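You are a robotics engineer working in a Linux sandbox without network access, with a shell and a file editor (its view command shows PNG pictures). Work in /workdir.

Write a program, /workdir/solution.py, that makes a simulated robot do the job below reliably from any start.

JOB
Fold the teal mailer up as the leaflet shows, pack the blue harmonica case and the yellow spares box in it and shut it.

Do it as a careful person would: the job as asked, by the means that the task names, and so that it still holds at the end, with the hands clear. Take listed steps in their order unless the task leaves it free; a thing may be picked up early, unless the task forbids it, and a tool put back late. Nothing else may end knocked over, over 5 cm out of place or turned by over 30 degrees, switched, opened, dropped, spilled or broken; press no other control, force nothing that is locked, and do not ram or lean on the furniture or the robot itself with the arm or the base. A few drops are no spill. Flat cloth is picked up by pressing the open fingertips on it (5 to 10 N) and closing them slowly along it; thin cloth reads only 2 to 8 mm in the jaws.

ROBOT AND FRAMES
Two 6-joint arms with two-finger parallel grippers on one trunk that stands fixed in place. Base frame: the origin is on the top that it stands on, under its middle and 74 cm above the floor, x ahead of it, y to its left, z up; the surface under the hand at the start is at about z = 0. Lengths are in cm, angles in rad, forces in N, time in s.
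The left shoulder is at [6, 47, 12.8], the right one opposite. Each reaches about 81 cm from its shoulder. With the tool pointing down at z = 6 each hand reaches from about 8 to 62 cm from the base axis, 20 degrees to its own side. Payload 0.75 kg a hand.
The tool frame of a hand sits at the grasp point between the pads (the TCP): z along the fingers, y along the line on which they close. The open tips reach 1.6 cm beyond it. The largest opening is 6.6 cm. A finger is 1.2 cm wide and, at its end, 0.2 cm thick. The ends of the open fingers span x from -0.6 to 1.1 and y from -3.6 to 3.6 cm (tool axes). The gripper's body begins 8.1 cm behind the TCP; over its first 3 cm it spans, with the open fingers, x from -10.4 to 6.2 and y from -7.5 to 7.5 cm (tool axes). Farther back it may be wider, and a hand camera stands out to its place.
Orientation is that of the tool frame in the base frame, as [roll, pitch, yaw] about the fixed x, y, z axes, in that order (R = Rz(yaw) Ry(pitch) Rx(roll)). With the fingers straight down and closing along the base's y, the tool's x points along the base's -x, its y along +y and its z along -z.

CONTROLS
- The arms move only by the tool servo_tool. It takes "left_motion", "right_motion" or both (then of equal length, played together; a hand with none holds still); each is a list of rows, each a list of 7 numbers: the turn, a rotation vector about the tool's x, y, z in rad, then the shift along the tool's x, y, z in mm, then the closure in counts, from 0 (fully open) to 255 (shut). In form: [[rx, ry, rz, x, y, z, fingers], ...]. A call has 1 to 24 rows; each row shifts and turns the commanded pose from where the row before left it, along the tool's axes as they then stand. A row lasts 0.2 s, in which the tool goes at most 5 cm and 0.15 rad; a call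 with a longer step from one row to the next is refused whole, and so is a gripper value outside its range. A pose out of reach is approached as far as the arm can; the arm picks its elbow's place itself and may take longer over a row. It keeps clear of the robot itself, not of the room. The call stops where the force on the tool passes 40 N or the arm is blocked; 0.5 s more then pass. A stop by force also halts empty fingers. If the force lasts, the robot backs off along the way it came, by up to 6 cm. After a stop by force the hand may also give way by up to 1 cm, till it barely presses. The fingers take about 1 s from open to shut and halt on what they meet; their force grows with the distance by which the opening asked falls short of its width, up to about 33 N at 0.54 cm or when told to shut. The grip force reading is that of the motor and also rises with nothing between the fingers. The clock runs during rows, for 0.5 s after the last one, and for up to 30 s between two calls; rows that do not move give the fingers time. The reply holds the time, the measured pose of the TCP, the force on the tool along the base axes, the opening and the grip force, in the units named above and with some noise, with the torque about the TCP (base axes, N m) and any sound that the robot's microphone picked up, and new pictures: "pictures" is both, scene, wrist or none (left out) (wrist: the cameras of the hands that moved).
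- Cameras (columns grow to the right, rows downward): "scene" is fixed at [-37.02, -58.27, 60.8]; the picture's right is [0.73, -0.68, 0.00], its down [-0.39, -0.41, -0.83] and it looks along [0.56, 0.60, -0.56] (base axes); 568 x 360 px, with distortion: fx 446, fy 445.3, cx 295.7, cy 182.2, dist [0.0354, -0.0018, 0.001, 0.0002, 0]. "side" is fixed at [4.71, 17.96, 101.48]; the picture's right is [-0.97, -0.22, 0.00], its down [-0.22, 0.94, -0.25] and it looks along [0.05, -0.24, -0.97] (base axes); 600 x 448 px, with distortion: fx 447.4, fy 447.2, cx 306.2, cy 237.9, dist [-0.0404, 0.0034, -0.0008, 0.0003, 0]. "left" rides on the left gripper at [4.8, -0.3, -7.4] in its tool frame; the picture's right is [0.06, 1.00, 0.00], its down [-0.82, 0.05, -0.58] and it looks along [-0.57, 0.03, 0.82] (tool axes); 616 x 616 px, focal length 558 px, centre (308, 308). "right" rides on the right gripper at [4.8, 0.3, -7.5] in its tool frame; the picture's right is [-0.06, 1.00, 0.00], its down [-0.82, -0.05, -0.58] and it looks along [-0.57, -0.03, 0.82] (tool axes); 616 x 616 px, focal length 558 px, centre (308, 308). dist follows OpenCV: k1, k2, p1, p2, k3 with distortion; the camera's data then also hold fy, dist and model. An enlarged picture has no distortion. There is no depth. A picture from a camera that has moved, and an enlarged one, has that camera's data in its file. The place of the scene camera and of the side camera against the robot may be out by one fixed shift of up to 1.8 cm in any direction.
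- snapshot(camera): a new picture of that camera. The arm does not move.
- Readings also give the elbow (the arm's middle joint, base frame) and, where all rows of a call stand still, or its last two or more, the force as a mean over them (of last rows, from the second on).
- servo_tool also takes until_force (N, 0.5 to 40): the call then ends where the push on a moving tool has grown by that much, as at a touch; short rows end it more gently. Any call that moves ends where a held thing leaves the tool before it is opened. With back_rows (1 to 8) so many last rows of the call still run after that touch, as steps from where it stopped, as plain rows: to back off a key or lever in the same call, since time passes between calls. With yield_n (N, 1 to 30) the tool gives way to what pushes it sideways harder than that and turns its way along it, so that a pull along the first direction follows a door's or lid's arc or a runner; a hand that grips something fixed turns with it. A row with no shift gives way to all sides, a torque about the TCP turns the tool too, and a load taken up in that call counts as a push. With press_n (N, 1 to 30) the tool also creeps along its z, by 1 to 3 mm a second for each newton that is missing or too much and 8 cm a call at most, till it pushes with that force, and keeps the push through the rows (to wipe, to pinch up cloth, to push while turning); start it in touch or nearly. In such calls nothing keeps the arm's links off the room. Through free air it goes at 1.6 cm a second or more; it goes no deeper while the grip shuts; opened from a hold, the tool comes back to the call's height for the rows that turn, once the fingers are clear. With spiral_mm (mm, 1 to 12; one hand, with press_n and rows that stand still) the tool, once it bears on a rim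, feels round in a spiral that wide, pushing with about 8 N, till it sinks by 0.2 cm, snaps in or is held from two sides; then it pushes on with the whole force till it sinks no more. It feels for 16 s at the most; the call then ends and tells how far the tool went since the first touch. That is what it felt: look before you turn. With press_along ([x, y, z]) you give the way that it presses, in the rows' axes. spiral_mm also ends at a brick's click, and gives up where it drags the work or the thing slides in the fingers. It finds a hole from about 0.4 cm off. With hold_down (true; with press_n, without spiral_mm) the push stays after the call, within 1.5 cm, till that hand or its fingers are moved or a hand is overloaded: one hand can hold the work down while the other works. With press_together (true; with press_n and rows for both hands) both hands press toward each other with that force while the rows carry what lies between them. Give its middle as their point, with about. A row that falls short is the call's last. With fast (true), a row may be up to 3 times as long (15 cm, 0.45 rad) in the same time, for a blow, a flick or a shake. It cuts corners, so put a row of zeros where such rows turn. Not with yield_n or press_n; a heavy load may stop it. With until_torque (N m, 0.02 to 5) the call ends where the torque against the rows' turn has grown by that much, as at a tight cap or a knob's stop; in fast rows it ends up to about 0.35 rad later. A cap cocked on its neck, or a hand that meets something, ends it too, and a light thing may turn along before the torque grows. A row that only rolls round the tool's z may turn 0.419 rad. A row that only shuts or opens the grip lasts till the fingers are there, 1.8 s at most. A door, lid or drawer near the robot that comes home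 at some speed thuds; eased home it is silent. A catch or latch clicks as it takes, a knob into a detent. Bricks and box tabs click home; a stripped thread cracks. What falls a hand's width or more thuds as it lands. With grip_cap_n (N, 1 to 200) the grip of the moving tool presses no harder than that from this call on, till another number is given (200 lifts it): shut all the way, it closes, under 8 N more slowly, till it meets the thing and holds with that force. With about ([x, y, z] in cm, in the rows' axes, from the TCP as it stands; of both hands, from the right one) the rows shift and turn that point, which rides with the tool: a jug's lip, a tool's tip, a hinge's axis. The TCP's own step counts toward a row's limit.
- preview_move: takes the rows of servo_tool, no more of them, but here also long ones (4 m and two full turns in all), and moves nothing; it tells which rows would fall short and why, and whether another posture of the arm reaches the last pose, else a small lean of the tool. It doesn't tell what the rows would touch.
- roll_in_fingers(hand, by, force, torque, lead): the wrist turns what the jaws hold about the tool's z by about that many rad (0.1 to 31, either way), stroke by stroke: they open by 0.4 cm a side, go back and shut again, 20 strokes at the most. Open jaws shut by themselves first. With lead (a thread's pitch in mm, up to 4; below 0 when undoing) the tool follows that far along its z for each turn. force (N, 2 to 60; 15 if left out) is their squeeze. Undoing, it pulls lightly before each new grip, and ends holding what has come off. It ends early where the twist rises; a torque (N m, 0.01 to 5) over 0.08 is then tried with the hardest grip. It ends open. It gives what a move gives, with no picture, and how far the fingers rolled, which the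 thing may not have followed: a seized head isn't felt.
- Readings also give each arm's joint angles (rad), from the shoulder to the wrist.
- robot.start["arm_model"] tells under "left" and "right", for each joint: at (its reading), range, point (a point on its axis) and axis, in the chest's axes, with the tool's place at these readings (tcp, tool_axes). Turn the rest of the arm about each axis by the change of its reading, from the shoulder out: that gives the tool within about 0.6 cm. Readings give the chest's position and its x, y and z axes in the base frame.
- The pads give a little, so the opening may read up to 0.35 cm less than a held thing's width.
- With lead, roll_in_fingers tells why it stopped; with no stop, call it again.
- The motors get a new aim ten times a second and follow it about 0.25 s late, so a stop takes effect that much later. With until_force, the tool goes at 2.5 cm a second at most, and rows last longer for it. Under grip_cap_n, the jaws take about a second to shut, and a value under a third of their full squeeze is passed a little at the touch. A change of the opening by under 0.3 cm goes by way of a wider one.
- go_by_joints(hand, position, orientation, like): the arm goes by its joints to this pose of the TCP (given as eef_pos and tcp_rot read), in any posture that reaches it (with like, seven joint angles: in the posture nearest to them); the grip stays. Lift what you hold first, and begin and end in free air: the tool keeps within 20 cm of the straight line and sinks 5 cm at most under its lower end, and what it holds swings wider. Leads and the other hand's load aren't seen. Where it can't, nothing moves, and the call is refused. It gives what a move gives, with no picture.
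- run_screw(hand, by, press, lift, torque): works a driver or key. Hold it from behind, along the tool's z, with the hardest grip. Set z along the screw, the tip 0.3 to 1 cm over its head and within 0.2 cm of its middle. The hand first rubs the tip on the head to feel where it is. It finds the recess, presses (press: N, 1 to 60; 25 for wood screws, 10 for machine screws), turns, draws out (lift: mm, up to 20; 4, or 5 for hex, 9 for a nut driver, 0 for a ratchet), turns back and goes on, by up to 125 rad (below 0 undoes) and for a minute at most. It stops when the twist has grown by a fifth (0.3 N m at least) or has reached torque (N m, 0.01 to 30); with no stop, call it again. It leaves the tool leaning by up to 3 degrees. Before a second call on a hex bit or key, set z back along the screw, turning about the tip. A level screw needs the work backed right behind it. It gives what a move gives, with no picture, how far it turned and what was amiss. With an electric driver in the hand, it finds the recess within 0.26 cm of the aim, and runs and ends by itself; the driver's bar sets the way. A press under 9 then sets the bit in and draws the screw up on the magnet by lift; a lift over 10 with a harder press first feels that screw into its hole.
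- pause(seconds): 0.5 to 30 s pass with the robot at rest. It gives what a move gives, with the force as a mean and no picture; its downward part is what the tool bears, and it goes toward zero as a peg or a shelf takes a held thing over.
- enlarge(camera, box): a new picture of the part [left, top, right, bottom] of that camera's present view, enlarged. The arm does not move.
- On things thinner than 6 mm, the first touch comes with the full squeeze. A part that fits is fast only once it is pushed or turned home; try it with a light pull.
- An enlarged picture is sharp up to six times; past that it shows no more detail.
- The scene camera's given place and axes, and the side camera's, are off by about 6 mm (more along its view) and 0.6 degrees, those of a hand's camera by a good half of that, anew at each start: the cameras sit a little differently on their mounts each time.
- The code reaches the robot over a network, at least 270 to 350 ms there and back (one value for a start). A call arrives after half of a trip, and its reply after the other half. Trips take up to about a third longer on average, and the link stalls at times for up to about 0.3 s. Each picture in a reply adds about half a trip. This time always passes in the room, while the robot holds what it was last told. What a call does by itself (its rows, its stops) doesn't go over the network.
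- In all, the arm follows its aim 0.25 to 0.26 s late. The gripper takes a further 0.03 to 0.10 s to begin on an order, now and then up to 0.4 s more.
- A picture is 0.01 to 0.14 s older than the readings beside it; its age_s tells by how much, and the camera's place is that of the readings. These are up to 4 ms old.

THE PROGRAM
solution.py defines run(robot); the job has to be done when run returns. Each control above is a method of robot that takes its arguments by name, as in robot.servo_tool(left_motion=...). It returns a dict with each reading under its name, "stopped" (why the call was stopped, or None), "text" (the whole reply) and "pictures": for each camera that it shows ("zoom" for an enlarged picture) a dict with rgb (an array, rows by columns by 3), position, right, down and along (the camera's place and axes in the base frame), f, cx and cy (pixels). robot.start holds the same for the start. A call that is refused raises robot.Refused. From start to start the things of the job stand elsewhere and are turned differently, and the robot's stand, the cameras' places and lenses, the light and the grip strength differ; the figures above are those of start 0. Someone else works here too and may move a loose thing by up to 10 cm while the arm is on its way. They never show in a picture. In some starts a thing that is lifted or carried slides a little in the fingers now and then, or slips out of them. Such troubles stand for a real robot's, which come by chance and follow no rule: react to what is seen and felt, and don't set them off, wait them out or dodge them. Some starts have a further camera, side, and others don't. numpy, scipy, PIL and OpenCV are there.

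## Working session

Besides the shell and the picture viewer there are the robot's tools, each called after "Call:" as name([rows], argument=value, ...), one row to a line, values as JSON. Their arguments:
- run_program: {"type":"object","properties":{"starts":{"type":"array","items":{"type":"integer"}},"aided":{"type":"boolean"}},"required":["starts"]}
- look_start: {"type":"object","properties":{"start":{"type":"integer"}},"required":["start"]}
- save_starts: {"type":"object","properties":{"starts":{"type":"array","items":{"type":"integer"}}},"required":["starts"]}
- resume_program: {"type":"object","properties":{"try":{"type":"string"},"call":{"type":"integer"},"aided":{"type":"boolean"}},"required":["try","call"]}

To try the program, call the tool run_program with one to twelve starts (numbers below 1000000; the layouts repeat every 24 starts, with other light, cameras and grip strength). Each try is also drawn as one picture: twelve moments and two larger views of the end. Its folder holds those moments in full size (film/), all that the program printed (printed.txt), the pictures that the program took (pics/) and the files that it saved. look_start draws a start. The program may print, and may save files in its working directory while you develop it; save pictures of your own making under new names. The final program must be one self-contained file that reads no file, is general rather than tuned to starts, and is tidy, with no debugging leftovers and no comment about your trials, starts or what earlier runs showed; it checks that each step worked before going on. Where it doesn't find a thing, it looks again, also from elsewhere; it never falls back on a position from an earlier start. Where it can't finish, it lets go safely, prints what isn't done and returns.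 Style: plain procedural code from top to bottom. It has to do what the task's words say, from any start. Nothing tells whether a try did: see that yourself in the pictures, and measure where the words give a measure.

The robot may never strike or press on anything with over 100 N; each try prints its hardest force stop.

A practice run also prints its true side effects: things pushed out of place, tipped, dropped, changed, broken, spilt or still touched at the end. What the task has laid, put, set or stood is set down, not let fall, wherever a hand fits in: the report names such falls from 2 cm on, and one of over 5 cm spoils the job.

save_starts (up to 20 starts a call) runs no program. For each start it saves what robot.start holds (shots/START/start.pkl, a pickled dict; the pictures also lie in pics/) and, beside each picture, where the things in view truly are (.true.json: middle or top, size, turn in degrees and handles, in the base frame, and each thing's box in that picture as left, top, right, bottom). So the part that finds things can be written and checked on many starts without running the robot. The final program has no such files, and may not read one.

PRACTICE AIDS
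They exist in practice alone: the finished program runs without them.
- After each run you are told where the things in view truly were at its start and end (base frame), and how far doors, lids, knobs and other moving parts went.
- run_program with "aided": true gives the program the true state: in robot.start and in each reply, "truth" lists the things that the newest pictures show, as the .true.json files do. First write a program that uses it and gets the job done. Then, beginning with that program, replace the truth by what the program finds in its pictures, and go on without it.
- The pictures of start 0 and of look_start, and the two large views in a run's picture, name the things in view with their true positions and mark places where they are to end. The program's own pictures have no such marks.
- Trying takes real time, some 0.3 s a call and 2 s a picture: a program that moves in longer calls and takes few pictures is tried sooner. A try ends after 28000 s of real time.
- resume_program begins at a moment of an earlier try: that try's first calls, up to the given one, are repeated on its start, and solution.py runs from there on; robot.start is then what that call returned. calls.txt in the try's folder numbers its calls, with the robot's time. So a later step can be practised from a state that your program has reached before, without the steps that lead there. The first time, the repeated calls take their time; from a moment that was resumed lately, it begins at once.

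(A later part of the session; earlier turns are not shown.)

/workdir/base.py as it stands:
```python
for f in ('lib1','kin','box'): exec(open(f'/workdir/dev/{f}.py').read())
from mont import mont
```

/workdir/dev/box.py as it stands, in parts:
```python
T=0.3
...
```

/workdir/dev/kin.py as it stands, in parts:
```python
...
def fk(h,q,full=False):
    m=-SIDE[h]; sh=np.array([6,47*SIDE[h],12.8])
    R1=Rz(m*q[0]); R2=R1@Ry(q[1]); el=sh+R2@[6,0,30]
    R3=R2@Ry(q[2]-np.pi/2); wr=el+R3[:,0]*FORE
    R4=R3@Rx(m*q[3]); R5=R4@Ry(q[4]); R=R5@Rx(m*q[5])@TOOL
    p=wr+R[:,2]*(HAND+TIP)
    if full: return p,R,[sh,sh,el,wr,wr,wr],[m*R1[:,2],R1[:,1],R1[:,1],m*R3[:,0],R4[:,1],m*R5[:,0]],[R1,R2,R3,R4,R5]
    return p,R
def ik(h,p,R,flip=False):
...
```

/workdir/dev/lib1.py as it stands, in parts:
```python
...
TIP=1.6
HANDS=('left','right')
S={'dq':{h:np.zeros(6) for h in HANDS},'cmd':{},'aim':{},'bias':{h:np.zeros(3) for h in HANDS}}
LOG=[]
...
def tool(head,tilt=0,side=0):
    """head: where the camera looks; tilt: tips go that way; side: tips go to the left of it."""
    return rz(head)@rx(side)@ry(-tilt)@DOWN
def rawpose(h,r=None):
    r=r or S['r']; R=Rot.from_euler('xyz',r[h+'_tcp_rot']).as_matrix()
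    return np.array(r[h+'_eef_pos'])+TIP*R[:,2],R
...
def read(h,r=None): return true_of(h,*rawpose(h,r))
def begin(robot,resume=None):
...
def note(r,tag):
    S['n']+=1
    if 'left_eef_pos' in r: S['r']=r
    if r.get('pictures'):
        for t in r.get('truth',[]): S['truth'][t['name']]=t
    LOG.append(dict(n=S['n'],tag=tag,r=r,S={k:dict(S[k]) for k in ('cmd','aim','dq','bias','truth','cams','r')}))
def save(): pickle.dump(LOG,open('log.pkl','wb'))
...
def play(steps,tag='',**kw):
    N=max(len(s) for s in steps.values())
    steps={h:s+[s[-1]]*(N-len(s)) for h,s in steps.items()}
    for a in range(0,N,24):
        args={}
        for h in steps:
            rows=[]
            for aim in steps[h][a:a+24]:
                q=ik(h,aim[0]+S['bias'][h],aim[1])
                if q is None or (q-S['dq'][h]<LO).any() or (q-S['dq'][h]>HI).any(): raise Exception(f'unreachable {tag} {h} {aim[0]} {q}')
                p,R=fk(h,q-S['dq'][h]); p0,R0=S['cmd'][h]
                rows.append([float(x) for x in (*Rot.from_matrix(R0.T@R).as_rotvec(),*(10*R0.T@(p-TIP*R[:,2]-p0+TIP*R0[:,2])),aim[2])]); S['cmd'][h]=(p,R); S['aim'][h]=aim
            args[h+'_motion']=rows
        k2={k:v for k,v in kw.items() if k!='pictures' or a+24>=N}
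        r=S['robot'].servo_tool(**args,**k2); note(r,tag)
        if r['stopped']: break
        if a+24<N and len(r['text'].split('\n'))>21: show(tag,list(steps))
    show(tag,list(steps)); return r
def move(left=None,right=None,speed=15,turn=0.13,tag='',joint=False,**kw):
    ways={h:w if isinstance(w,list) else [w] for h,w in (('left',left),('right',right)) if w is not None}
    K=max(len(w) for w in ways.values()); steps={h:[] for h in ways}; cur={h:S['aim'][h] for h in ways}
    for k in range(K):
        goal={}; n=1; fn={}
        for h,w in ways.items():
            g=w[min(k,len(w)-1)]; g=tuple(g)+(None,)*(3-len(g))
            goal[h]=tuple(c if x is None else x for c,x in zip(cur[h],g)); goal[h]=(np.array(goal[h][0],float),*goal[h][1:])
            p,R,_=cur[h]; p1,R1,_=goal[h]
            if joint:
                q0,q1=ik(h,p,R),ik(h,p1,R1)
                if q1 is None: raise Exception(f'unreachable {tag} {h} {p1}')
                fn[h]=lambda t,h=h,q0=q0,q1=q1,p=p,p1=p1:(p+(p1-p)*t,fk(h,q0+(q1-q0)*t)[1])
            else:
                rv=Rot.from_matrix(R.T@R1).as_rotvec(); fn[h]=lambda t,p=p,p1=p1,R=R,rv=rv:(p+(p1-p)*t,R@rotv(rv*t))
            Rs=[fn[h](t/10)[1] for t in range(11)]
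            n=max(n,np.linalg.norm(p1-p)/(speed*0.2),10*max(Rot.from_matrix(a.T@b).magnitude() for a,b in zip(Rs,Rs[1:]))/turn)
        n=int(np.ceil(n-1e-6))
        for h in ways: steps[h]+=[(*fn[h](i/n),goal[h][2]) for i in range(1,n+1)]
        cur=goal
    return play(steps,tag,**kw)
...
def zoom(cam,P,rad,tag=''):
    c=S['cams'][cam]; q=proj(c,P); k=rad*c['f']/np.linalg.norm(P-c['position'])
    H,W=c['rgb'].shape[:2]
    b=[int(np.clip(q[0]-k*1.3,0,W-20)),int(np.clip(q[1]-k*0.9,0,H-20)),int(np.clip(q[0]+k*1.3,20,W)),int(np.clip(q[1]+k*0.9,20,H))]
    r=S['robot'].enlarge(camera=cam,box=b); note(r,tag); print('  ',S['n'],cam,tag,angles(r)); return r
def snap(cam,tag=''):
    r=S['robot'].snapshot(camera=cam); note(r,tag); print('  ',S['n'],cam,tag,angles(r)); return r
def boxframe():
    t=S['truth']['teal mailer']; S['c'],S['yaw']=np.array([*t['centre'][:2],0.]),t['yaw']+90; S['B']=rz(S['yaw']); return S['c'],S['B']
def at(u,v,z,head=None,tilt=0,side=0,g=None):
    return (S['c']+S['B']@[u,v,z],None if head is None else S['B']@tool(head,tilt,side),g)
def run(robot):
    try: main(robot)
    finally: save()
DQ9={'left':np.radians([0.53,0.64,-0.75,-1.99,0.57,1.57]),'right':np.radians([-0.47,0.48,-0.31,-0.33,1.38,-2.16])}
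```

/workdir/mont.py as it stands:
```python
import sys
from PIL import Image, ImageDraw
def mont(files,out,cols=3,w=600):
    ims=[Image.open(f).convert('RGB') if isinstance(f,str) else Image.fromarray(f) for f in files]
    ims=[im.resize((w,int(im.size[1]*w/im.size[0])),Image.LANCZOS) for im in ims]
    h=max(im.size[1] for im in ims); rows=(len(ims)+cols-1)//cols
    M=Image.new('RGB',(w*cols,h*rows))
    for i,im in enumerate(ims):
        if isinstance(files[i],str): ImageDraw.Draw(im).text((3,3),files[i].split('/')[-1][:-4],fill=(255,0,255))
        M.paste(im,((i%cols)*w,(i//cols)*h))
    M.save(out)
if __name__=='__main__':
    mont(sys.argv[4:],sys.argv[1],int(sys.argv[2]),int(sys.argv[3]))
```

View /workdir/v/a.png

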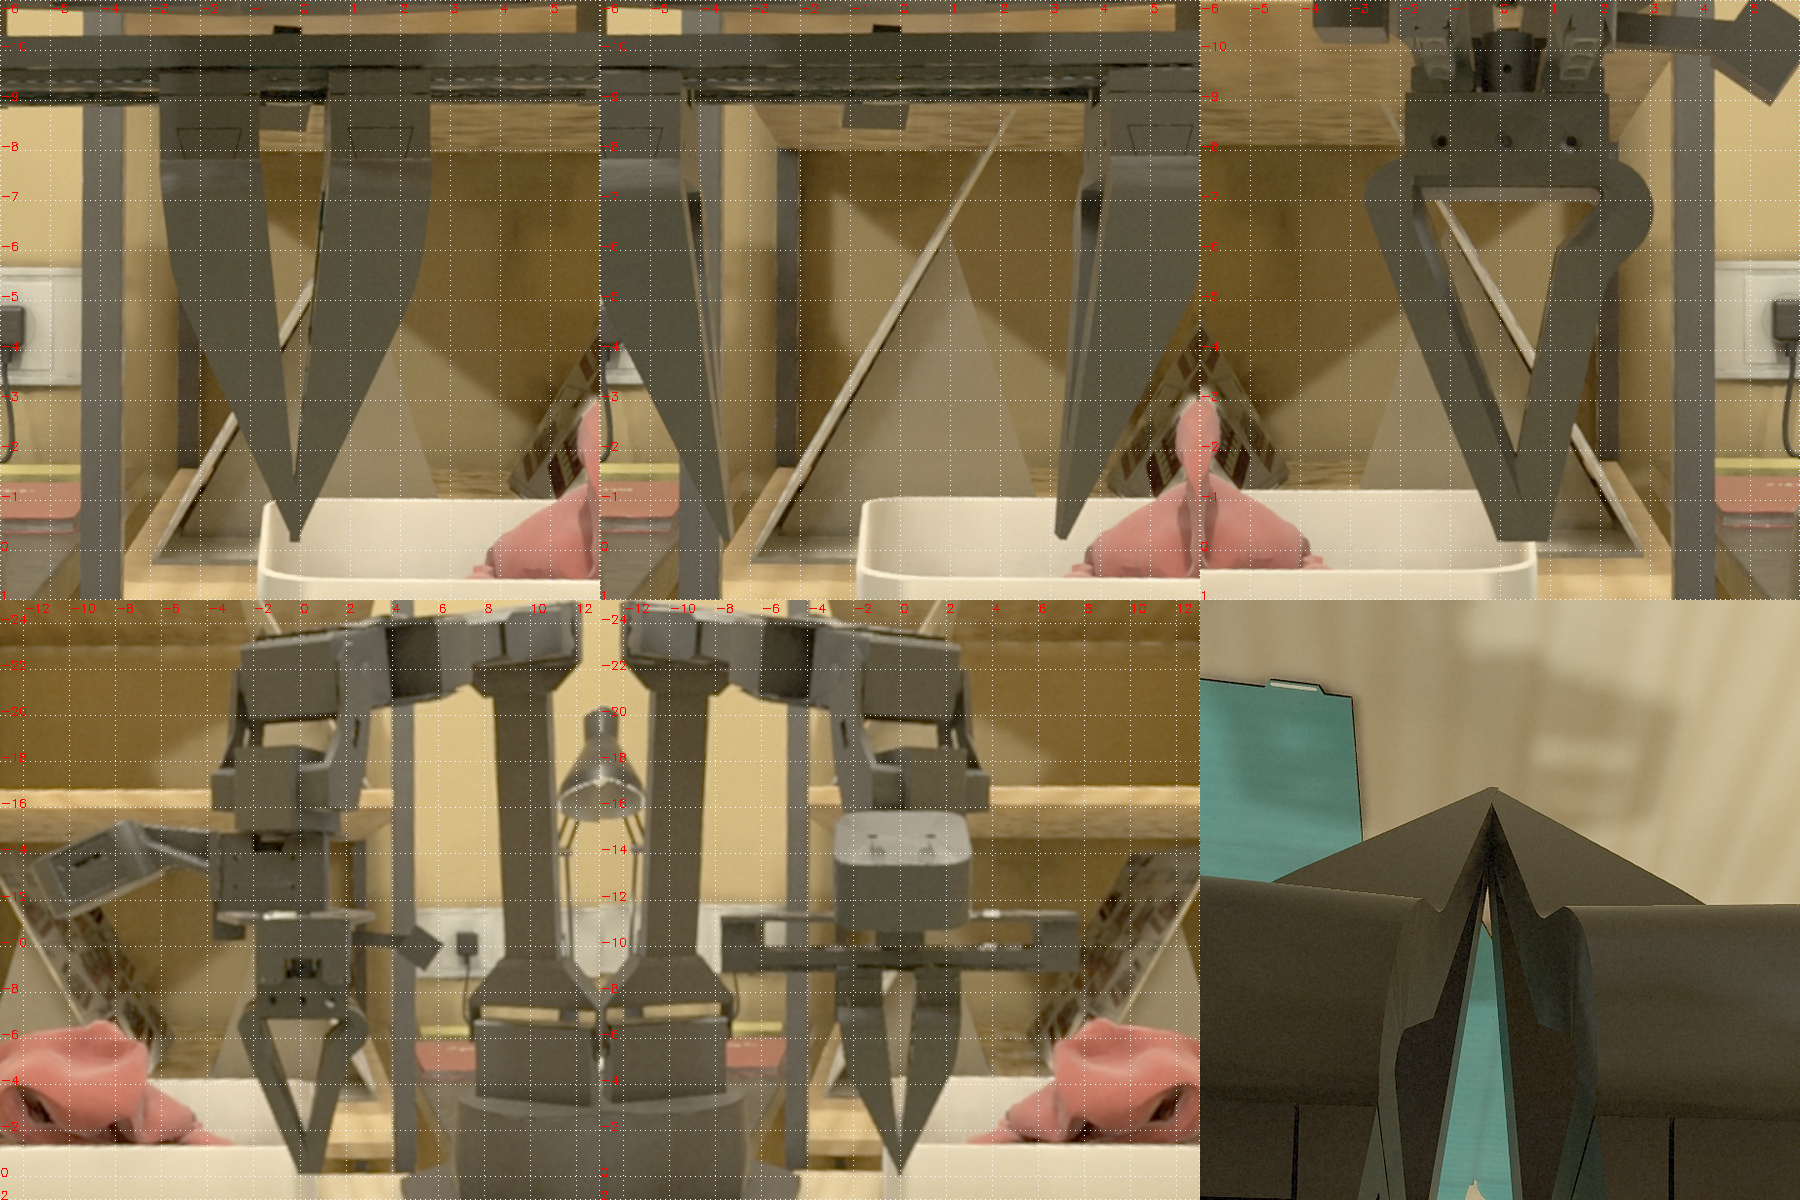

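```bash
cd /workdir && cat >> dev/lib1.py <<'EOF'
def fat(u,v,z,head,tilt=0,side=0,g=0,f=0):
    R=S['B']@tool(head,tilt,side); w=6.6*(1-g/255)
    return (S['c']+S['B']@[u,v,z]-R@[0.3,f*(w/2+0.1),0],R,g)
EOF
cat > dev/e3.py <<'EOF'
def main(robot):
    S['dq']=DQ9
    begin(robot); c,B=boxframe()
    F=lambda v,z,u=19.4,s=-52:fat(u,v,z,0,0,s,0,1)
    look=lambda t='':zoom('side',c+B@[18,14,2],11,t)
    move(left=F(18,8),right=at(13,-7,6,0,0,20,0),joint=True)
    move(left=F(17.5,2),right=at(16,-6,2,60,10,0,0),joint=True)
    for z in (1,0.5,0,-0.5):
        move(left=F(17,z),right=at(16,-6,z-0.2),speed=3,tag=f'z{z}')
    move(left=F(17,-0.2),speed=3)
    look('down')
    for v in (16,15.3,14.6,13.9):
        move(left=F(v,-0.2),speed=2,tag=f'v{v}'); 
        if v<15: look()
    snap('left')
    move(left=F(13.5,1.5),speed=2); look('up')
    move(left=F(12.5,3.3),speed=2); look('up')
    move(left=F(17,1.5),speed=5); look('off')
    move(left=[F(14,1),F(12.5,3),F(9.3,4.5)],speed=5); look('90')
    move(left=F(17,3),speed=5); look('off')
    move(left=[F(12.5,3),F(9.3,4.5),F(6,4)],speed=5); look('130')
    move(left=[F(9.3,4.5),F(17,3)],speed=5); look('off')
    note(robot.pause(seconds=15),''); look('wait')
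EOF
cat dev/lib1.py dev/kin.py dev/box.py dev/e3.py > solution.py
```

```text
(no output)
```

Call:
run_program(starts=[9], aided=true)

```text
start 9: the program ran to its end; ended at 58 s after 31 calls; force stops 1, the hardest at 40 N; side effects: none; picture: runs/007_start9/film.png
truly, at the start (base frame, cm): teal mailer middle [12.3, -14.1, 0.2], turned -93.0 degrees; blue harmonica case middle [12.8, 26.3, 1.8], turned -109.0 degrees; teal mailer inside top [12.7, -14.2, 0.3], turned -93.0 degrees; yellow spares box middle [6.0, 28.7, 1.3], turned -109.0 degrees; teal mailer left lid wing middle [31.2, -3.1, 0.2], turned to 0.0 degrees (shut 90.0, open 0.0); teal mailer lid middle [30.7, -15.0, 0.2], turned to -0.0 degrees (shut 90.0, open 0.0); teal mailer tuck flap middle [39.5, -15.5, 0.2], turned to -0.0 degrees (shut 90.0, open 0.0); teal mailer left back ear middle [22.0, -2.1, 0.2], turned to 0.0 degrees (shut 90.0, open 0.0); mailer leaflet middle [55.9, -16.1, 13.3], turned -106.0 degrees; teal mailer back wall middle [21.6, -14.6, 0.2], turned to -0.0 degrees (shut 90.0, open 0.0); teal mailer right lid wing middle [30.1, -26.9, 0.2], turned to 0.0 degrees (shut 90.0, open 0.0); teal mailer left outer wall middle [13.0, -0.2, 0.2], turned to -0.0 degrees (shut 90.0, open 0.0); teal mailer right back ear middle [20.8, -27.1, 0.2], turned to 0.0 degrees (shut 90.0, open 0.0); teal mailer left wall top middle [13.2, 3.8, 0.2], turned to 0.0 degrees (shut 90.0, open 0.0); teal mailer left inner wall middle [13.4, 7.7, 0.2], turned to 0.0 degrees (shut 90.0, open 0.0); red patch lead middle [41.2, 24.2, 0.3]
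truly, at the end (base frame, cm): teal mailer middle [12.7, -13.8, 0.2], turned -94.0 degrees; blue harmonica case middle [12.8, 26.3, 1.8], turned -109.0 degrees; teal mailer inside top [13.1, -13.9, 0.3], turned -94.0 degrees; yellow spares box middle [6.0, 28.7, 1.3], turned -109.0 degrees; teal mailer lid middle [31.1, -15.2, 0.2], turned to 0.0 degrees (shut 90.0, open 0.0); teal mailer right lid wing middle [30.2, -27.1, 0.2], turned to 0.3 degrees (shut 90.0, open 0.0); teal mailer left lid wing middle [32.0, -3.3, 0.2], turned to 0.3 degrees (shut 90.0, open 0.0); teal mailer back wall middle [22.0, -14.5, 0.2], turned to -0.0 degrees (shut 90.0, open 0.0); teal mailer right back ear middle [20.9, -27.0, 0.2], turned to 0.1 degrees (shut 90.0, open 0.0); teal mailer tuck flap middle [39.9, -15.9, 0.2], turned to 0.1 degrees (shut 90.0, open 0.0); teal mailer left back ear middle [22.8, -2.0, 0.2], turned to 0.0 degrees (shut 90.0, open 0.0); teal mailer right outer wall middle [11.7, -27.8, 0.2], turned to 0.0 degrees (shut 90.0, open 0.0); teal mailer left wall top middle [14.1, 4.1, 0.2], turned to 0.0 degrees (shut 90.0, open 0.0); teal mailer right wall top middle [11.4, -31.8, 0.2], turned to -0.0 degrees (shut 90.0, open 0.0); teal mailer left outer wall middle [13.8, 0.1, 0.2], turned to -0.0 degrees (shut 90.0, open 0.0); teal mailer left inner wall middle [14.4, 8.0, 0.2], turned to 0.0 degrees (shut 90.0, open 0.0)
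truly, parts that move: teal mailer left lid wing turns from 90 (shut) to 0 (open) degrees: 0 at the start, 0 to 0.3 on the way, 0.3 at the end; teal mailer lid turns from 90 (shut) to 0 (open) degrees: -0 at the start, -0 to 0.1 on the way, 0 at the end; teal mailer tuck flap turns from 90 (shut) to 0 (open) degrees: -0 at the start, -0 to 0.1 on the way, 0.1 at the end; teal mailer left back ear turns from 90 (shut) to 0 (open) degrees: 0 at the start, 0 to 0 on the way, 0 at the end; teal mailer back wall turns from 90 (shut) to 0 (open) degrees: -0 at the start, -0 to -0 on the way, -0 at the end; teal mailer right lid wing turns from 90 (shut) to 0 (open) degrees: 0 at the start, 0 to 0.3 on the way, 0.3 at the end; teal mailer left outer wall turns from 90 (shut) to 0 (open) degrees: -0 at the start, -0 to -0 on the way, -0 at the end; teal mailer right back ear turns from 90 (shut) to 0 (open) degrees: 0 at the start, 0 to 0.1 on the way, 0.1 at the end
RLW=0 ROW=0 RWT=-0 TF=0
13 t=18.4 v13.9 | l [20.68 13.32  2.78] e=[0.98 1.52 0.3 ] F=[ 1 -1  0] w=6.61 stopped in row 2 (left hand): the force on the tool passed its limit at 40 N (the readings are from after the stop); the commanded pose is now the measured one stops so far: 1, the hardest at 40 N stopped in row 2 (left hand): the force on the tool passed its limit at 40 N (the readings are from after the stop); the commanded pose is now the measured one
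   14 side   box[12.7, -13.9, 0.2] yaw-4.0 tilt0 BW=-0 LBE=0 LIW=-0 LLW=0 LOW=-0 LWT=-0 L=0 RBE=0 RLW=0 ROW=0 RWT=-0 TF=0
   15 left   box[12.7, -13.9, 0.2] yaw-4.0 tilt0 BW=-0 LBE=0 LIW=-0 LLW=0 LOW=-0 LWT=-0 L=0 RBE=0 RLW=0 ROW=0 RWT=-0 TF=0
16 t=21.3  | l [20.45 13.39  2.74] e=[ 0.75  1.98 -1.44] F=[-1  1 -9] w=6.61  stops so far: 1, the hardest at 40 N
   17 side up  box[12.7, -13.9, 0.2] yaw-4.0 tilt0 BW=-0 LBE=0 LIW=-0 LLW=0 LOW=-0 LWT=0 L=0 RBE=0 RLW=0 ROW=0 RWT=-0 TF=0
18 t=23.9  | l [20.48 12.37  4.5 ] e=[ 0.78  1.96 -1.48] F=[ -1   2 -10] w=6.61  stops so far: 1, the hardest at 40 N
   19 side up  box[12.7, -13.9, 0.2] yaw-4.0 tilt0 BW=-0 LBE=0 LIW=0 LLW=0 LOW=-0 LWT=0 L=0 RBE=0 RLW=0 ROW=0 RWT=-0 TF=0
20 t=26.2  | l [20.53 16.37  3.42] e=[ 0.83  1.46 -0.75] F=[ 10 -12  -6] w=6.61  stops so far: 1, the hardest at 40 N
   21 side off  box[12.7, -13.9, 0.2] yaw-4.0 tilt0 BW=-0 LBE=0 LIW=0 LLW=0 LOW=-0 LWT=0 L=0 RBE=0 RLW=0 ROW=0 RWT=-0 TF=0
22 t=29.8  | l [20.62  9.02  7.65] e=[0.92 1.81 0.47] F=[-10  13   1] w=6.61  stops so far: 1, the hardest at 40 N
   23 side 90  box[12.7, -13.9, 0.2] yaw-4.0 tilt0 BW=-0 LBE=0 LLW=0 LOW=-0 LWT=0 L=0 RBE=0 RIW=-0 RLW=0 ROW=0 RWT=-0 TF=0
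24 t=32.9  | l [20.63 16.36  5.08] e=[ 0.93  1.46 -0.6 ] F=[ 10 -12  -5] w=6.61  stops so far: 1, the hardest at 40 N
   25 side off  box[12.7, -13.8, 0.2] yaw-4.0 tilt0 BW=-0 LBE=0 LIW=0 LLW=0 LOW=-0 LWT=0 L=0 RBE=0 RLW=0 ROW=0 RWT=-0 TF=0
26 t=37.0  | l [20.75  5.67  7.22] e=[1.05 1.76 0.54] F=[-10  16   2] w=6.61  stops so far: 1, the hardest at 40 N
   27 side 130  box[12.7, -13.8, 0.2] yaw-4.0 tilt0 BW=-0 LBE=0 LLW=0 LOW=-0 L=0 RBE=0 RIW=-0 RLW=0 ROW=0 RWT=-0 TF=0
28 t=40.8  | l [20.59 16.27  4.9 ] e=[ 0.89  1.36 -0.78] F=[ 10 -12  -6] w=6.61  stops so far: 1, the hardest at 40 N
   29 side off  box[12.7, -13.8, 0.2] yaw-4.0 tilt0 BW=-0 LBE=0 LIW=0 LLW=0 LOW=-0 LWT=0 L=0 RBE=0 RLW=0 ROW=0 RWT=-0 TF=0
   31 side wait  box[12.7, -13.8, 0.2] yaw-4.0 tilt0 BW=-0 LBE=0 LIW=0 LLW=0 LOW=-0 LWT=0 L=0 RBE=0 RLW=0 ROW=0 RWT=-0 TF=0
```

```bash
cd /workdir && head -12 runs/007_start9/printed.txt | cut -c1-200; cd runs/007_start9/pics; F=($(ls *zoom.png)); python3 /workdir/mont.py /workdir/v/a.png 3 500 ${F[@]:0:3}
```

```text
1 t=3.5  | l [19.79 15.88 11.4 ] e=[ 0.09 -0.02  0.73] F=[ 3 -2  5] w=6.61 | r [13.02 -6.93  5.92] e=[ 0.02  0.07 -0.08] F=[ 8 10 -1] w=6.61 
2 t=6.2  | l [19.93 15.32  5.31] e=[ 0.23 -0.08  0.63] F=[ 4 -1  5] w=6.61 | r [15.99 -6.14  2.45] e=[-0.01 -0.14  0.45] F=[-8 -9  1] w=6.61 
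3 t=7.4 z1 | l [19.66 15.09  3.99] e=[-0.04  0.18  0.31] F=[-3  4  5] w=6.61 | r [16.23 -5.82  1.64] e=[0.23 0.18 0.84] F=[2 1 7] w=6.61 
4 t=8.5 z0.5 | l [19.71 15.01  3.54] e=[0.01 0.1  0.37] F=[-3  5  5] w=6.61 | r [16.3  -5.72  1.04] e=[0.3  0.28 0.74] F=[1 1 8] w=6.61 
5 t=9.6 z0 | l [19.71 14.96  3.07] e=[0.01 0.06 0.39] F=[-1  3  5] w=6.61 | r [16.3  -5.73  0.6 ] e=[0.3  0.27 0.8 ] F=[1 1 6] w=6.61 
6 t=10.6 z-0.5 | l [19.77 14.88  2.83] e=[ 0.07 -0.03  0.65] F=[0 3 7] w=6.58 | r [16.37 -5.6   0.41] e=[0.37 0.4  1.11] F=[-1 -3 16] w=6.61 
7 t=11.7  | l [19.79 14.89  2.8 ] e=[ 0.09 -0.02  0.32] F=[-2  4  3] w=6.55 
   8 side down  box[12.4, -14.0, 0.2] yaw-3.0 tilt0 BW=-0 LBE=0 LIW=-0 LLW=0 LOW=0 LWT=0 L=0 RBE=0 RLW=0 ROW=0 RWT=0 TF=0
9 t=13.9 v16 | l [19.77 14.23  2.78] e=[0.07 0.32 0.3 ] F=[-9 11  3] w=6.61 
10 t=15.1 v15.3 | l [19.86 13.68  2.75] e=[0.16 0.47 0.27] F=[-11  20   9] w=6.61 
11 t=16.4 v14.6 | l [20.12 13.55  2.77] e=[0.42 1.05 0.29] F=[-14  31  12] w=6.61 
   12 side   box[12.5, -14.0, 0.2] yaw-3.0 tilt0 BW=-0 LBE=0 LIW=-0 LLW=0 LOW=-0 LWT=0 L=0 RBE=0 RLW=0 ROW=0 RWT=-0 TF=0
```

View /workdir/v/a.png

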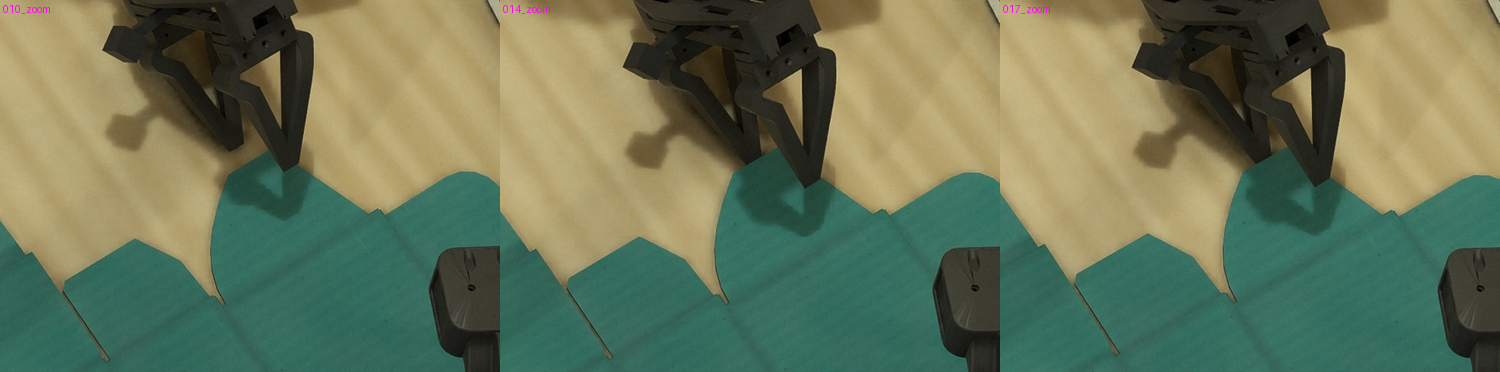

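```bash
cd /workdir && cat > dev/e4.py <<'EOF'
def main(robot):
    begin(robot); t0=time.time()
    rng=np.random.default_rng(1)
    for pl,pr in ((([26,10,14],tool(-40,0)),([26,-10,14],tool(40,0))),(([22,20,16],tool(0,0,-25)),([22,-20,16],tool(0,0,25)))):
        move(left=(*pl,0),right=(*pr,0),joint=True)
        q0={'left':ik('left',np.array(pl[0]),pl[1]),'right':ik('right',np.array(pr[0]),pr[1])}
        cur=np.zeros(6)
        def go(d,n,tag):
            nonlocal cur
            play({h:[(*fk(h,q0[h]+cur+(d-cur)*(i+1)/n),0) for i in range(n)] for h in HANDS},tag); cur=d
        for sg in ([1,1,-1,1,1,1],):
            sg=np.array(sg)
            go(0.03*sg,4,'a')
            for k in list(range(5,-7,-1))+list(range(-5,7)): go(0.005*k*sg,1,'step')
        for i in range(12):
            go(rng.choice([-1,1],6)*0.035*rng.uniform(0.3,1,6),4 if i%2 else 10,'rnd')
        for i in range(2): go(cur,10,'hold')
    print('wall',time.time()-t0)
    print('\n'*3000)
EOF
cat dev/lib1.py dev/kin.py dev/box.py dev/e4.py > solution.py
```

```text
(no output)
```

Call:
run_program(starts=[9,5], aided=true)

```text
start 9: the program ran to its end; ended at 127 s after 80 calls; force stops 0; side effects: none; picture: runs/008_start9/film.png
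truly, at the start (base frame, cm): teal mailer middle [12.3, -14.1, 0.2], turned -93.0 degrees; blue harmonica case middle [12.8, 26.3, 1.8], turned -109.0 degrees; teal mailer inside top [12.7, -14.2, 0.3], turned -93.0 degrees; yellow spares box middle [6.0, 28.7, 1.3], turned -109.0 degrees; teal mailer left lid wing middle [31.2, -3.1, 0.2], turned to 0.0 degrees (shut 90.0, open 0.0); teal mailer lid middle [30.7, -15.0, 0.2], turned to -0.0 degrees (shut 90.0, open 0.0); teal mailer tuck flap middle [39.5, -15.5, 0.2], turned to -0.0 degrees (shut 90.0, open 0.0); teal mailer left back ear middle [22.0, -2.1, 0.2], turned to 0.0 degrees (shut 90.0, open 0.0); mailer leaflet middle [55.9, -16.1, 13.3], turned -106.0 degrees; teal mailer back wall middle [21.6, -14.6, 0.2], turned to -0.0 degrees (shut 90.0, open 0.0); teal mailer right lid wing middle [30.1, -26.9, 0.2], turned to 0.0 degrees (shut 90.0, open 0.0); teal mailer left outer wall middle [13.0, -0.2, 0.2], turned to -0.0 degrees (shut 90.0, open 0.0); teal mailer right back ear middle [20.8, -27.1, 0.2], turned to 0.0 degrees (shut 90.0, open 0.0); teal mailer left wall top middle [13.2, 3.8, 0.2], turned to 0.0 degrees (shut 90.0, open 0.0); teal mailer left inner wall middle [13.4, 7.7, 0.2], turned to 0.0 degrees (shut 90.0, open 0.0); red patch lead middle [41.2, 24.2, 0.3]
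truly, at the end (base frame, cm): teal mailer middle [12.3, -14.1, 0.2], turned -93.0 degrees; blue harmonica case middle [12.8, 26.3, 1.8], turned -109.0 degrees; teal mailer inside top [12.7, -14.2, 0.3], turned -93.0 degrees; yellow spares box middle [6.0, 28.7, 1.3], turned -109.0 degrees; teal mailer back wall middle [21.6, -14.6, 0.2], turned to -0.0 degrees (shut 90.0, open 0.0); teal mailer right back ear middle [20.8, -27.1, 0.2], turned to 0.0 degrees (shut 90.0, open 0.0); teal mailer right lid wing middle [30.1, -26.9, 0.2], turned to 0.0 degrees (shut 90.0, open 0.0); teal mailer lid middle [30.7, -15.0, 0.2], turned to -0.0 degrees (shut 90.0, open 0.0); teal mailer right outer wall middle [11.6, -28.1, 0.2], turned to -0.0 degrees (shut 90.0, open 0.0); goods tray middle [9.4, 27.5, 0.6], turned 161.0 degrees; teal mailer left inner wall middle [13.4, 7.7, 0.2], turned to 0.0 degrees (shut 90.0, open 0.0); teal mailer right wall top middle [11.4, -32.1, 0.2], turned to 0.0 degrees (shut 90.0, open 0.0); teal mailer tuck flap middle [39.5, -15.5, 0.2], turned to -0.0 degrees (shut 90.0, open 0.0); teal mailer right inner wall middle [11.2, -36.0, 0.2], turned to 0.0 degrees (shut 90.0, open 0.0); teal mailer left back ear middle [22.0, -2.1, 0.2], turned to 0.0 degrees (shut 90.0, open 0.0); teal mailer left wall top middle [13.2, 3.8, 0.2], turned to 0.0 degrees (shut 90.0, open 0.0)
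truly, parts that move: teal mailer left lid wing turns from 90 (shut) to 0 (open) degrees: 0 at the start, 0 to 0 on the way, 0 at the end; teal mailer lid turns from 90 (shut) to 0 (open) degrees: -0 at the start, -0 to -0 on the way, -0 at the end; teal mailer tuck flap turns from 90 (shut) to 0 (open) degrees: -0 at the start, -0 to -0 on the way, -0 at the end; teal mailer left back ear turns from 90 (shut) to 0 (open) degrees: 0 at the start, 0 to 0 on the way, 0 at the end; teal mailer back wall turns from 90 (shut) to 0 (open) degrees: -0 at the start, -0 to -0 on the way, -0 at the end; teal mailer right lid wing turns from 90 (shut) to 0 (open) degrees: 0 at the start, 0 to 0 on the way, 0 at the end; teal mailer left outer wall turns from 90 (shut) to 0 (open) degrees: -0 at the start, -0 to -0 on the way, -0 at the end; teal mailer right back ear turns from 90 (shut) to 0 (open) degrees: 0 at the start, 0 to 0 on the way, 0 at the end

start 5: the program ran to its end; ended at 126 s after 80 calls; force stops 0; side effects: none; picture: runs/008_start5/film.png
truly, at the start (base frame, cm): teal mailer middle [13.3, -13.6, 0.2], turned -101.0 degrees; blue harmonica case middle [14.0, 24.6, 1.8], turned 0.0 degrees; teal mailer inside top [13.6, -13.7, 0.3], turned -101.0 degrees; yellow spares box middle [14.0, 17.4, 1.3], turned 0.0 degrees; teal mailer back wall middle [22.4, -15.4, 0.2], turned to -0.0 degrees (shut 90.0, open 0.0); teal mailer left back ear middle [24.7, -3.1, 0.2], turned to 0.0 degrees (shut 90.0, open 0.0); teal mailer lid middle [31.3, -17.3, 0.2], turned to -0.0 degrees (shut 90.0, open 0.0); teal mailer left lid wing middle [33.6, -5.6, 0.2], turned to 0.0 degrees (shut 90.0, open 0.0); red patch lead middle [41.2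, 24.2, 0.3]; teal mailer left outer wall middle [16.0, 0.1, 0.2], turned to -0.0 degrees (shut 90.0, open 0.0); teal mailer left inner wall middle [17.6, 7.9, 0.2], turned to 0.0 degrees (shut 90.0, open 0.0); goods tray middle [14.0, 21.0, 0.6], turned -90.0 degrees; teal mailer tuck flap middle [39.9, -19.0, 0.2], turned to -0.0 degrees (shut 90.0, open 0.0); teal mailer left wall top middle [16.8, 4.0, 0.2], turned to 0.0 degrees (shut 90.0, open 0.0); teal mailer right back ear middle [19.7, -27.7, 0.2], turned to 0.0 degrees (shut 90.0, open 0.0); teal mailer right lid wing middle [28.9, -28.9, 0.2], turned to 0.0 degrees (shut 90.0, open 0.0)
truly, at the end (base frame, cm): teal mailer middle [13.3, -13.6, 0.2], turned -101.0 degrees; blue harmonica case middle [14.0, 24.6, 1.8], turned 0.0 degrees; teal mailer inside top [13.6, -13.7, 0.3], turned -101.0 degrees; yellow spares box middle [14.0, 17.4, 1.3], turned 0.0 degrees; teal mailer back wall middle [22.4, -15.4, 0.2], turned to -0.0 degrees (shut 90.0, open 0.0); goods tray middle [14.0, 21.0, 0.6], turned -90.0 degrees; teal mailer right back ear middle [19.7, -27.7, 0.2], turned to 0.0 degrees (shut 90.0, open 0.0); teal mailer lid middle [31.3, -17.3, 0.2], turned to -0.0 degrees (shut 90.0, open 0.0); teal mailer right lid wing middle [28.9, -28.9, 0.2], turned to 0.0 degrees (shut 90.0, open 0.0); teal mailer left inner wall middle [17.6, 7.9, 0.2], turned to 0.0 degrees (shut 90.0, open 0.0); teal mailer right outer wall middle [10.5, -27.3, 0.2], turned to -0.0 degrees (shut 90.0, open 0.0); teal mailer right wall top middle [9.7, -31.2, 0.2], turned to 0.0 degrees (shut 90.0, open 0.0); teal mailer left wall top middle [16.8, 4.0, 0.2], turned to 0.0 degrees (shut 90.0, open 0.0); teal mailer left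 back ear middle [24.7, -3.1, 0.2], turned to 0.0 degrees (shut 90.0, open 0.0); teal mailer tuck flap middle [39.9, -19.0, 0.2], turned to -0.0 degrees (shut 90.0, open 0.0); red patch lead middle [41.2, 24.2, 0.3]
truly, parts that move: teal mailer back wall turns from 90 (shut) to 0 (open) degrees: -0 at the start, -0 to -0 on the way, -0 at the end; teal mailer left back ear turns from 90 (shut) to 0 (open) degrees: 0 at the start, 0 to 0 on the way, 0 at the end; teal mailer lid turns from 90 (shut) to 0 (open) degrees: -0 at the start, -0 to -0 on the way, -0 at the end; teal mailer left lid wing turns from 90 (shut) to 0 (open) degrees: 0 at the start, 0 to 0 on the way, 0 at the end; teal mailer left outer wall turns from 90 (shut) to 0 (open) degrees: -0 at the start, -0 to -0 on the way, -0 at the end; teal mailer left inner wall turns from 90 (shut) to 0 (open) degrees: 0 at the start, 0 to 0 on the way, 0 at the end; teal mailer tuck flap turns from 90 (shut) to 0 (open) degrees: -0 at the start, -0 to -0 on the way, -0 at the end; teal mailer left wall top turns from 90 (shut) to 0 (open) degrees: 0 at the start, 0 to 0 on the way, 0 at the end
```

```bash
cd /workdir; grep wall runs/*/printed.txt
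```

```text
runs/008_start5/printed.txt:wall 135.967591047287
runs/008_start9/printed.txt:wall 138.0413157939911
```

```bash
cd /workdir && cat > an4.py <<'EOF'
from base import *
im=np.full((1000,1800,3),255,np.uint8); row=0
for run in ('008_start9','008_start5'):
  L=pickle.load(open(f'runs/{run}/log.pkl','rb'))
  for h in HANDS:
    qc=np.array([ik(h,*e['S']['cmd'][h]) for e in L]); qm=np.array([ik(h,*rawpose(h,e['r'])) for e in L])
    tags=np.array([e['tag'] for e in L])
    for j in range(6):
        x0,y0=150+300*j,125+250*row
        cv2.line(im,(x0-120,y0+120),(x0+120,y0-120),(200,200,200)); cv2.line(im,(x0-120,y0),(x0+120,y0),(200,200,200))
        for a,col in ((0,(255,0,0)),(40,(0,0,255))):
            i=np.arange(a+1,a+26); pts=np.c_[x0+(qc[i,j]-qc[a,j])*3500,y0-(qm[i,j]-qc[a,j])*3500].astype(np.int32)
            cv2.polylines(im,[pts],False,col)
            for i in range(a+26,a+38):
                cv2.circle(im,(int(x0+(qc[i,j]-qc[a,j])*3500),int(y0-(qm[i,j]-qc[a,j])*3500)),3,col,-1 if qc[i,j]>qc[i-1,j] else 1)
    d=np.r_[np.zeros((1,6)),np.diff(qc,axis=0)]; e=(qc-qm)*1000
    print(run,h,'up',np.array([e[(d[:,j]>0.03),j].mean() for j in range(6)]).round(1),'dn',np.array([e[(d[:,j]<-0.03),j].mean() for j in range(6)]).round(1))
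    # stiffness: joint torque from the wrench against the error
    tau=[]
    for en,q in zip(L,qm):
        p,R,pts,ax,_=fk(h,q,True); p=p-TIP*R[:,2]
        tau.append([ax[j]@(np.cross((p-pts[j])/100,en['r'][h+'_ft_force'])+en['r'][h+'_torque']) for j in range(6)])
    tau=np.array(tau); fit=np.array([np.polyfit(e[:,j]/1000,tau[:,j],1) for j in range(6)]); print('  kp',fit.T[0],fit.T[1],[round(np.corrcoef(e[:,j],tau[:,j])[0,1],2).item() for j in range(6)])
    print('  hold',e[37:40].round(0).tolist())
    row+=1
cv2.imwrite('v/a.png',im)
EOF
python3 an4.py
```

```text
008_start9 left up [1.6 8.9 8.5 6.1 4.  3. ] dn [ -4.8 -19.9  -9.4  -1.5  -8.3  -3.3]
  kp [ -36.18   18.15 -416.    -38.5   113.17   -4.75] [-0.04  0.4  -0.18  0.05  0.03 -0.01] [-0.31, 0.21, -0.83, -0.44, 0.34, -0.33]
  hold [[-5.0, 6.0, 4.0, 6.0, -8.0, 3.0], [-4.0, 6.0, 2.0, 6.0, -4.0, 1.0], [-4.0, 5.0, 1.0, 5.0, -4.0, 1.0]]
008_start9 right up [ 1.5 20.3  3.1  2.8  6.7  7.9] dn [ -3.7 -13.6  -5.4  -4.4  -4.   -2.7]
  kp [   2.05   -1.96 -394.71  -17.92  143.39   -3.78] [-0.03  0.49 -1.2  -0.05 -0.49  0.  ] [0.02, -0.03, -0.84, -0.28, 0.43, -0.38]
  hold [[-3.0, 12.0, 2.0, 4.0, -8.0, 2.0], [-2.0, 12.0, 2.0, 2.0, -5.0, 3.0], [-2.0, 11.0, 2.0, 2.0, -4.0, 3.0]]
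008_start5 left up [ 1.1 13.7  7.2  5.2  5.4  5. ] dn [ -3.5 -19.1  -8.5  -1.2  -5.4  -4.1]
  kp [ -28.34   14.37 -421.01  -43.4   197.62   -2.98] [-0.01  0.38 -0.52  0.04 -0.4  -0.01] [-0.22, 0.17, -0.89, -0.55, 0.56, -0.26]
  hold [[-5.0, 8.0, 4.0, 10.0, -6.0, 0.0], [-4.0, 7.0, 4.0, 8.0, -4.0, 2.0], [-4.0, 6.0, 5.0, 8.0, -4.0, 2.0]]
008_start5 right up [ 6.7 12.2  6.2  0.6  5.5  9.7] dn [ -1.4 -17.6  -1.8  -8.   -6.   -2. ]
  kp [ -37.93   -3.86 -420.4   -36.01  182.34   -3.38] [ 0.04  0.43 -0.27 -0.11 -0.08  0.01] [-0.37, -0.04, -0.85, -0.48, 0.41, -0.3]
  hold [[-4.0, 11.0, 5.0, 4.0, -6.0, 3.0], [-4.0, 10.0, 3.0, 5.0, -2.0, 3.0], [-3.0, 11.0, 1.0, 4.0, -1.0, 3.0]]
```

View /workdir/v/a.png

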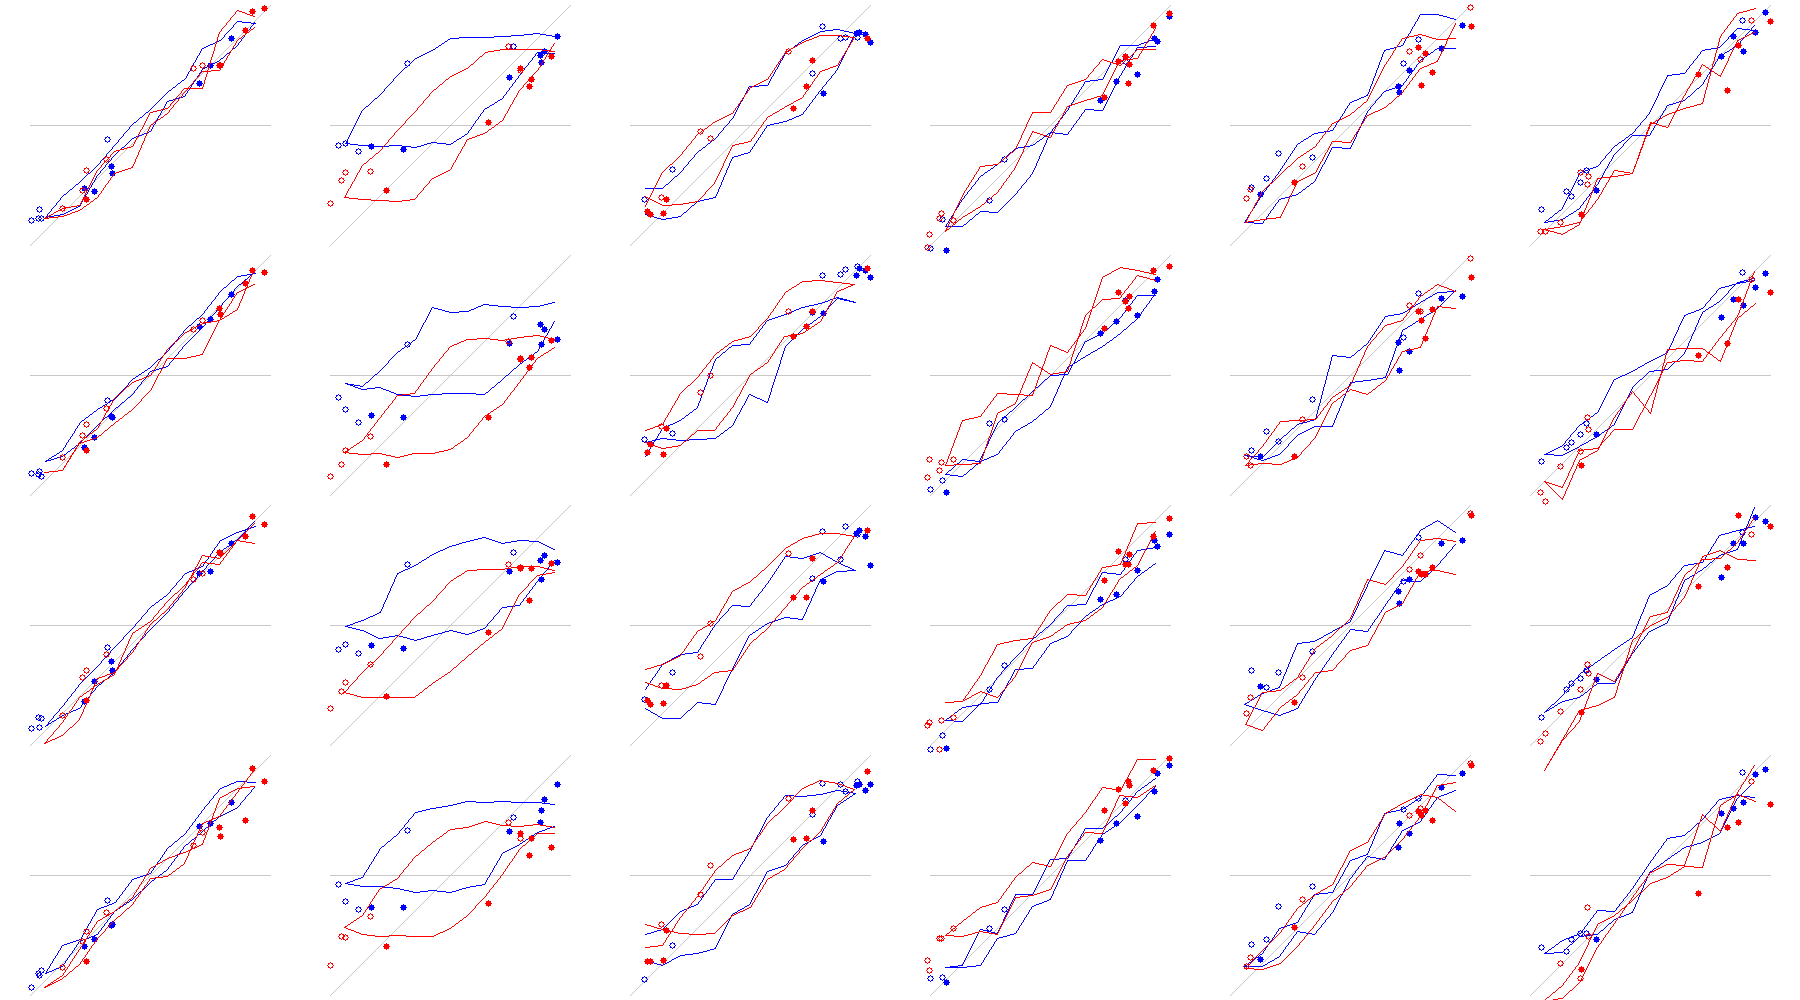

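```bash
cd /workdir && python3 - <<'EOF'
s=open('dev/lib1.py').read()
s=s.replace("'bias':{h:np.zeros(3) for h in HANDS}}","'bias':{h:np.zeros(6) for h in HANDS},'lag':{h:np.zeros(6) for h in HANDS}}\nDEAD=np.array([2.5,15,6,3,4.5,3])/1000")
s=s.replace("""                q=ik(h,aim[0]+S['bias'][h],aim[1])
""","""                q=ik(h,aim[0],aim[1])
""")
s=s.replace("""                p,R=fk(h,q-S['dq'][h]); p0,R0=S['cmd'][h]
""","""                dq=q-ik(h,*S['aim'][h][:2]); lag=np.clip(S['lag'][h]+dq/0.002,-1,1)
                S['bias'][h]=S['bias'][h]*np.exp(-np.abs(dq).max()/0.3)*np.clip(1-np.abs(lag-S['lag'][h]),0,1); S['lag'][h]=lag
                p,R=fk(h,q-S['dq'][h]+DEAD*lag+S['bias'][h]); p0,R0=S['cmd'][h]
""")
s=s.replace("        if r['stopped']: break\n","""        if r['stopped']:
            for h in steps: S['cmd'][h]=rawpose(h); S['aim'][h]=(*read(h),S['aim'][h][2]); S['lag'][h]=np.zeros(6)
            LOG[-1]['S']=state(); break
""")
s=s.replace("S={k:dict(S[k]) for k in ('cmd','aim','dq','bias','truth','cams','r')}))","S=state()))\ndef state(): return {k:dict(S[k]) for k in ('cmd','aim','dq','bias','lag','truth','cams','r')}")
s=s.replace("turn=0.13","turn=0.115")
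s=s.replace("    finally: save()","    finally: save(); print('\\n'*3000)")
s+='''
def settle(*hands,tol=0.12,tries=3):
    for i in range(tries):
        todo=[h for h in hands if np.linalg.norm(read(h)[0]-S['aim'][h][0])>tol]
        if not todo: return
        for h in todo:
            e=ik(h,*S['aim'][h][:2])-ik(h,*read(h)); lag=S['lag'][h]
            new=np.where(np.abs(e)>0.002,np.sign(e),lag)
            S['bias'][h]=np.where(np.abs(new-lag)<0.5,S['bias'][h]+0.9*e,0); S['lag'][h]=new
        play({h:[S['aim'][h]]*2 for h in todo},'settle')
'''
open('dev/lib1.py','w').write(s)
EOF
cat > dev/e3.py <<'EOF'
def main(robot):
    S['dq']=DQ9
    begin(robot); c,B=boxframe()
    F=lambda v,z,u=19.4,s=-52:fat(u,v,z,0,0,s,0,1)
    look=lambda t='':zoom('side',c+B@[18,14,2],11,t)
    move(left=F(18,8),right=at(13,-7,6,0,0,20,0),joint=True)
    move(left=F(16.5,1),right=at(16,-6,1.3,60,10,0,0),joint=True); settle(*HANDS)
    for z in (0.3,0,-0.3):
        move(left=F(16.5,z),right=at(16,-6,z-0.1),speed=3,tag=f'z{z}')
    for v in (15.8,15.5,15.2):
        move(left=F(v,-0.2),speed=2,tag=f'v{v}'); 
    for v,z in ((15.2,0.3),(15.1,0.8),(14.9,1.5),(14.4,2.5),(13.4,2.5)):
        move(left=F(v,z),speed=2); look('up')
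    move(left=F(12.5,3.3),speed=2); look('up')
    move(left=F(17,1.5),speed=5); look('off')
    move(left=[F(16,0.5),F(14,0.5),F(12.5,3),F(9.3,4.5)],speed=5); look('90')
    move(left=F(17,3),speed=5); look('off')
    move(left=[F(15,1),F(12.5,2),F(9.3,4.5),F(6,4)],speed=5); look('130')
    move(left=[F(9.3,4.5),F(17,3)],speed=5); look('off')
    note(robot.pause(seconds=15),''); look('wait')
EOF
cat dev/lib1.py dev/kin.py dev/box.py dev/e3.py > solution.py
cat > last.sh <<'EOF'
#!/bin/bash
# usage: last.sh cols width  -> prints the last run's log and makes v/a.png of its pictures
d=$(ls -d /workdir/runs/* | tail -1); echo $d
grep -v '^$' $d/printed.txt | sed -E 's/ [A-Z]+=-?0\b//g' | cut -c1-${3:-210}
cd $d/pics; F=$(ls *.png | grep -v '^000' ); [ -n "$F" ] && python3 /workdir/mont.py /workdir/v/a.png ${1:-4} ${2:-400} $F
EOF
chmod +x last.sh
```

```text
(no output)
```

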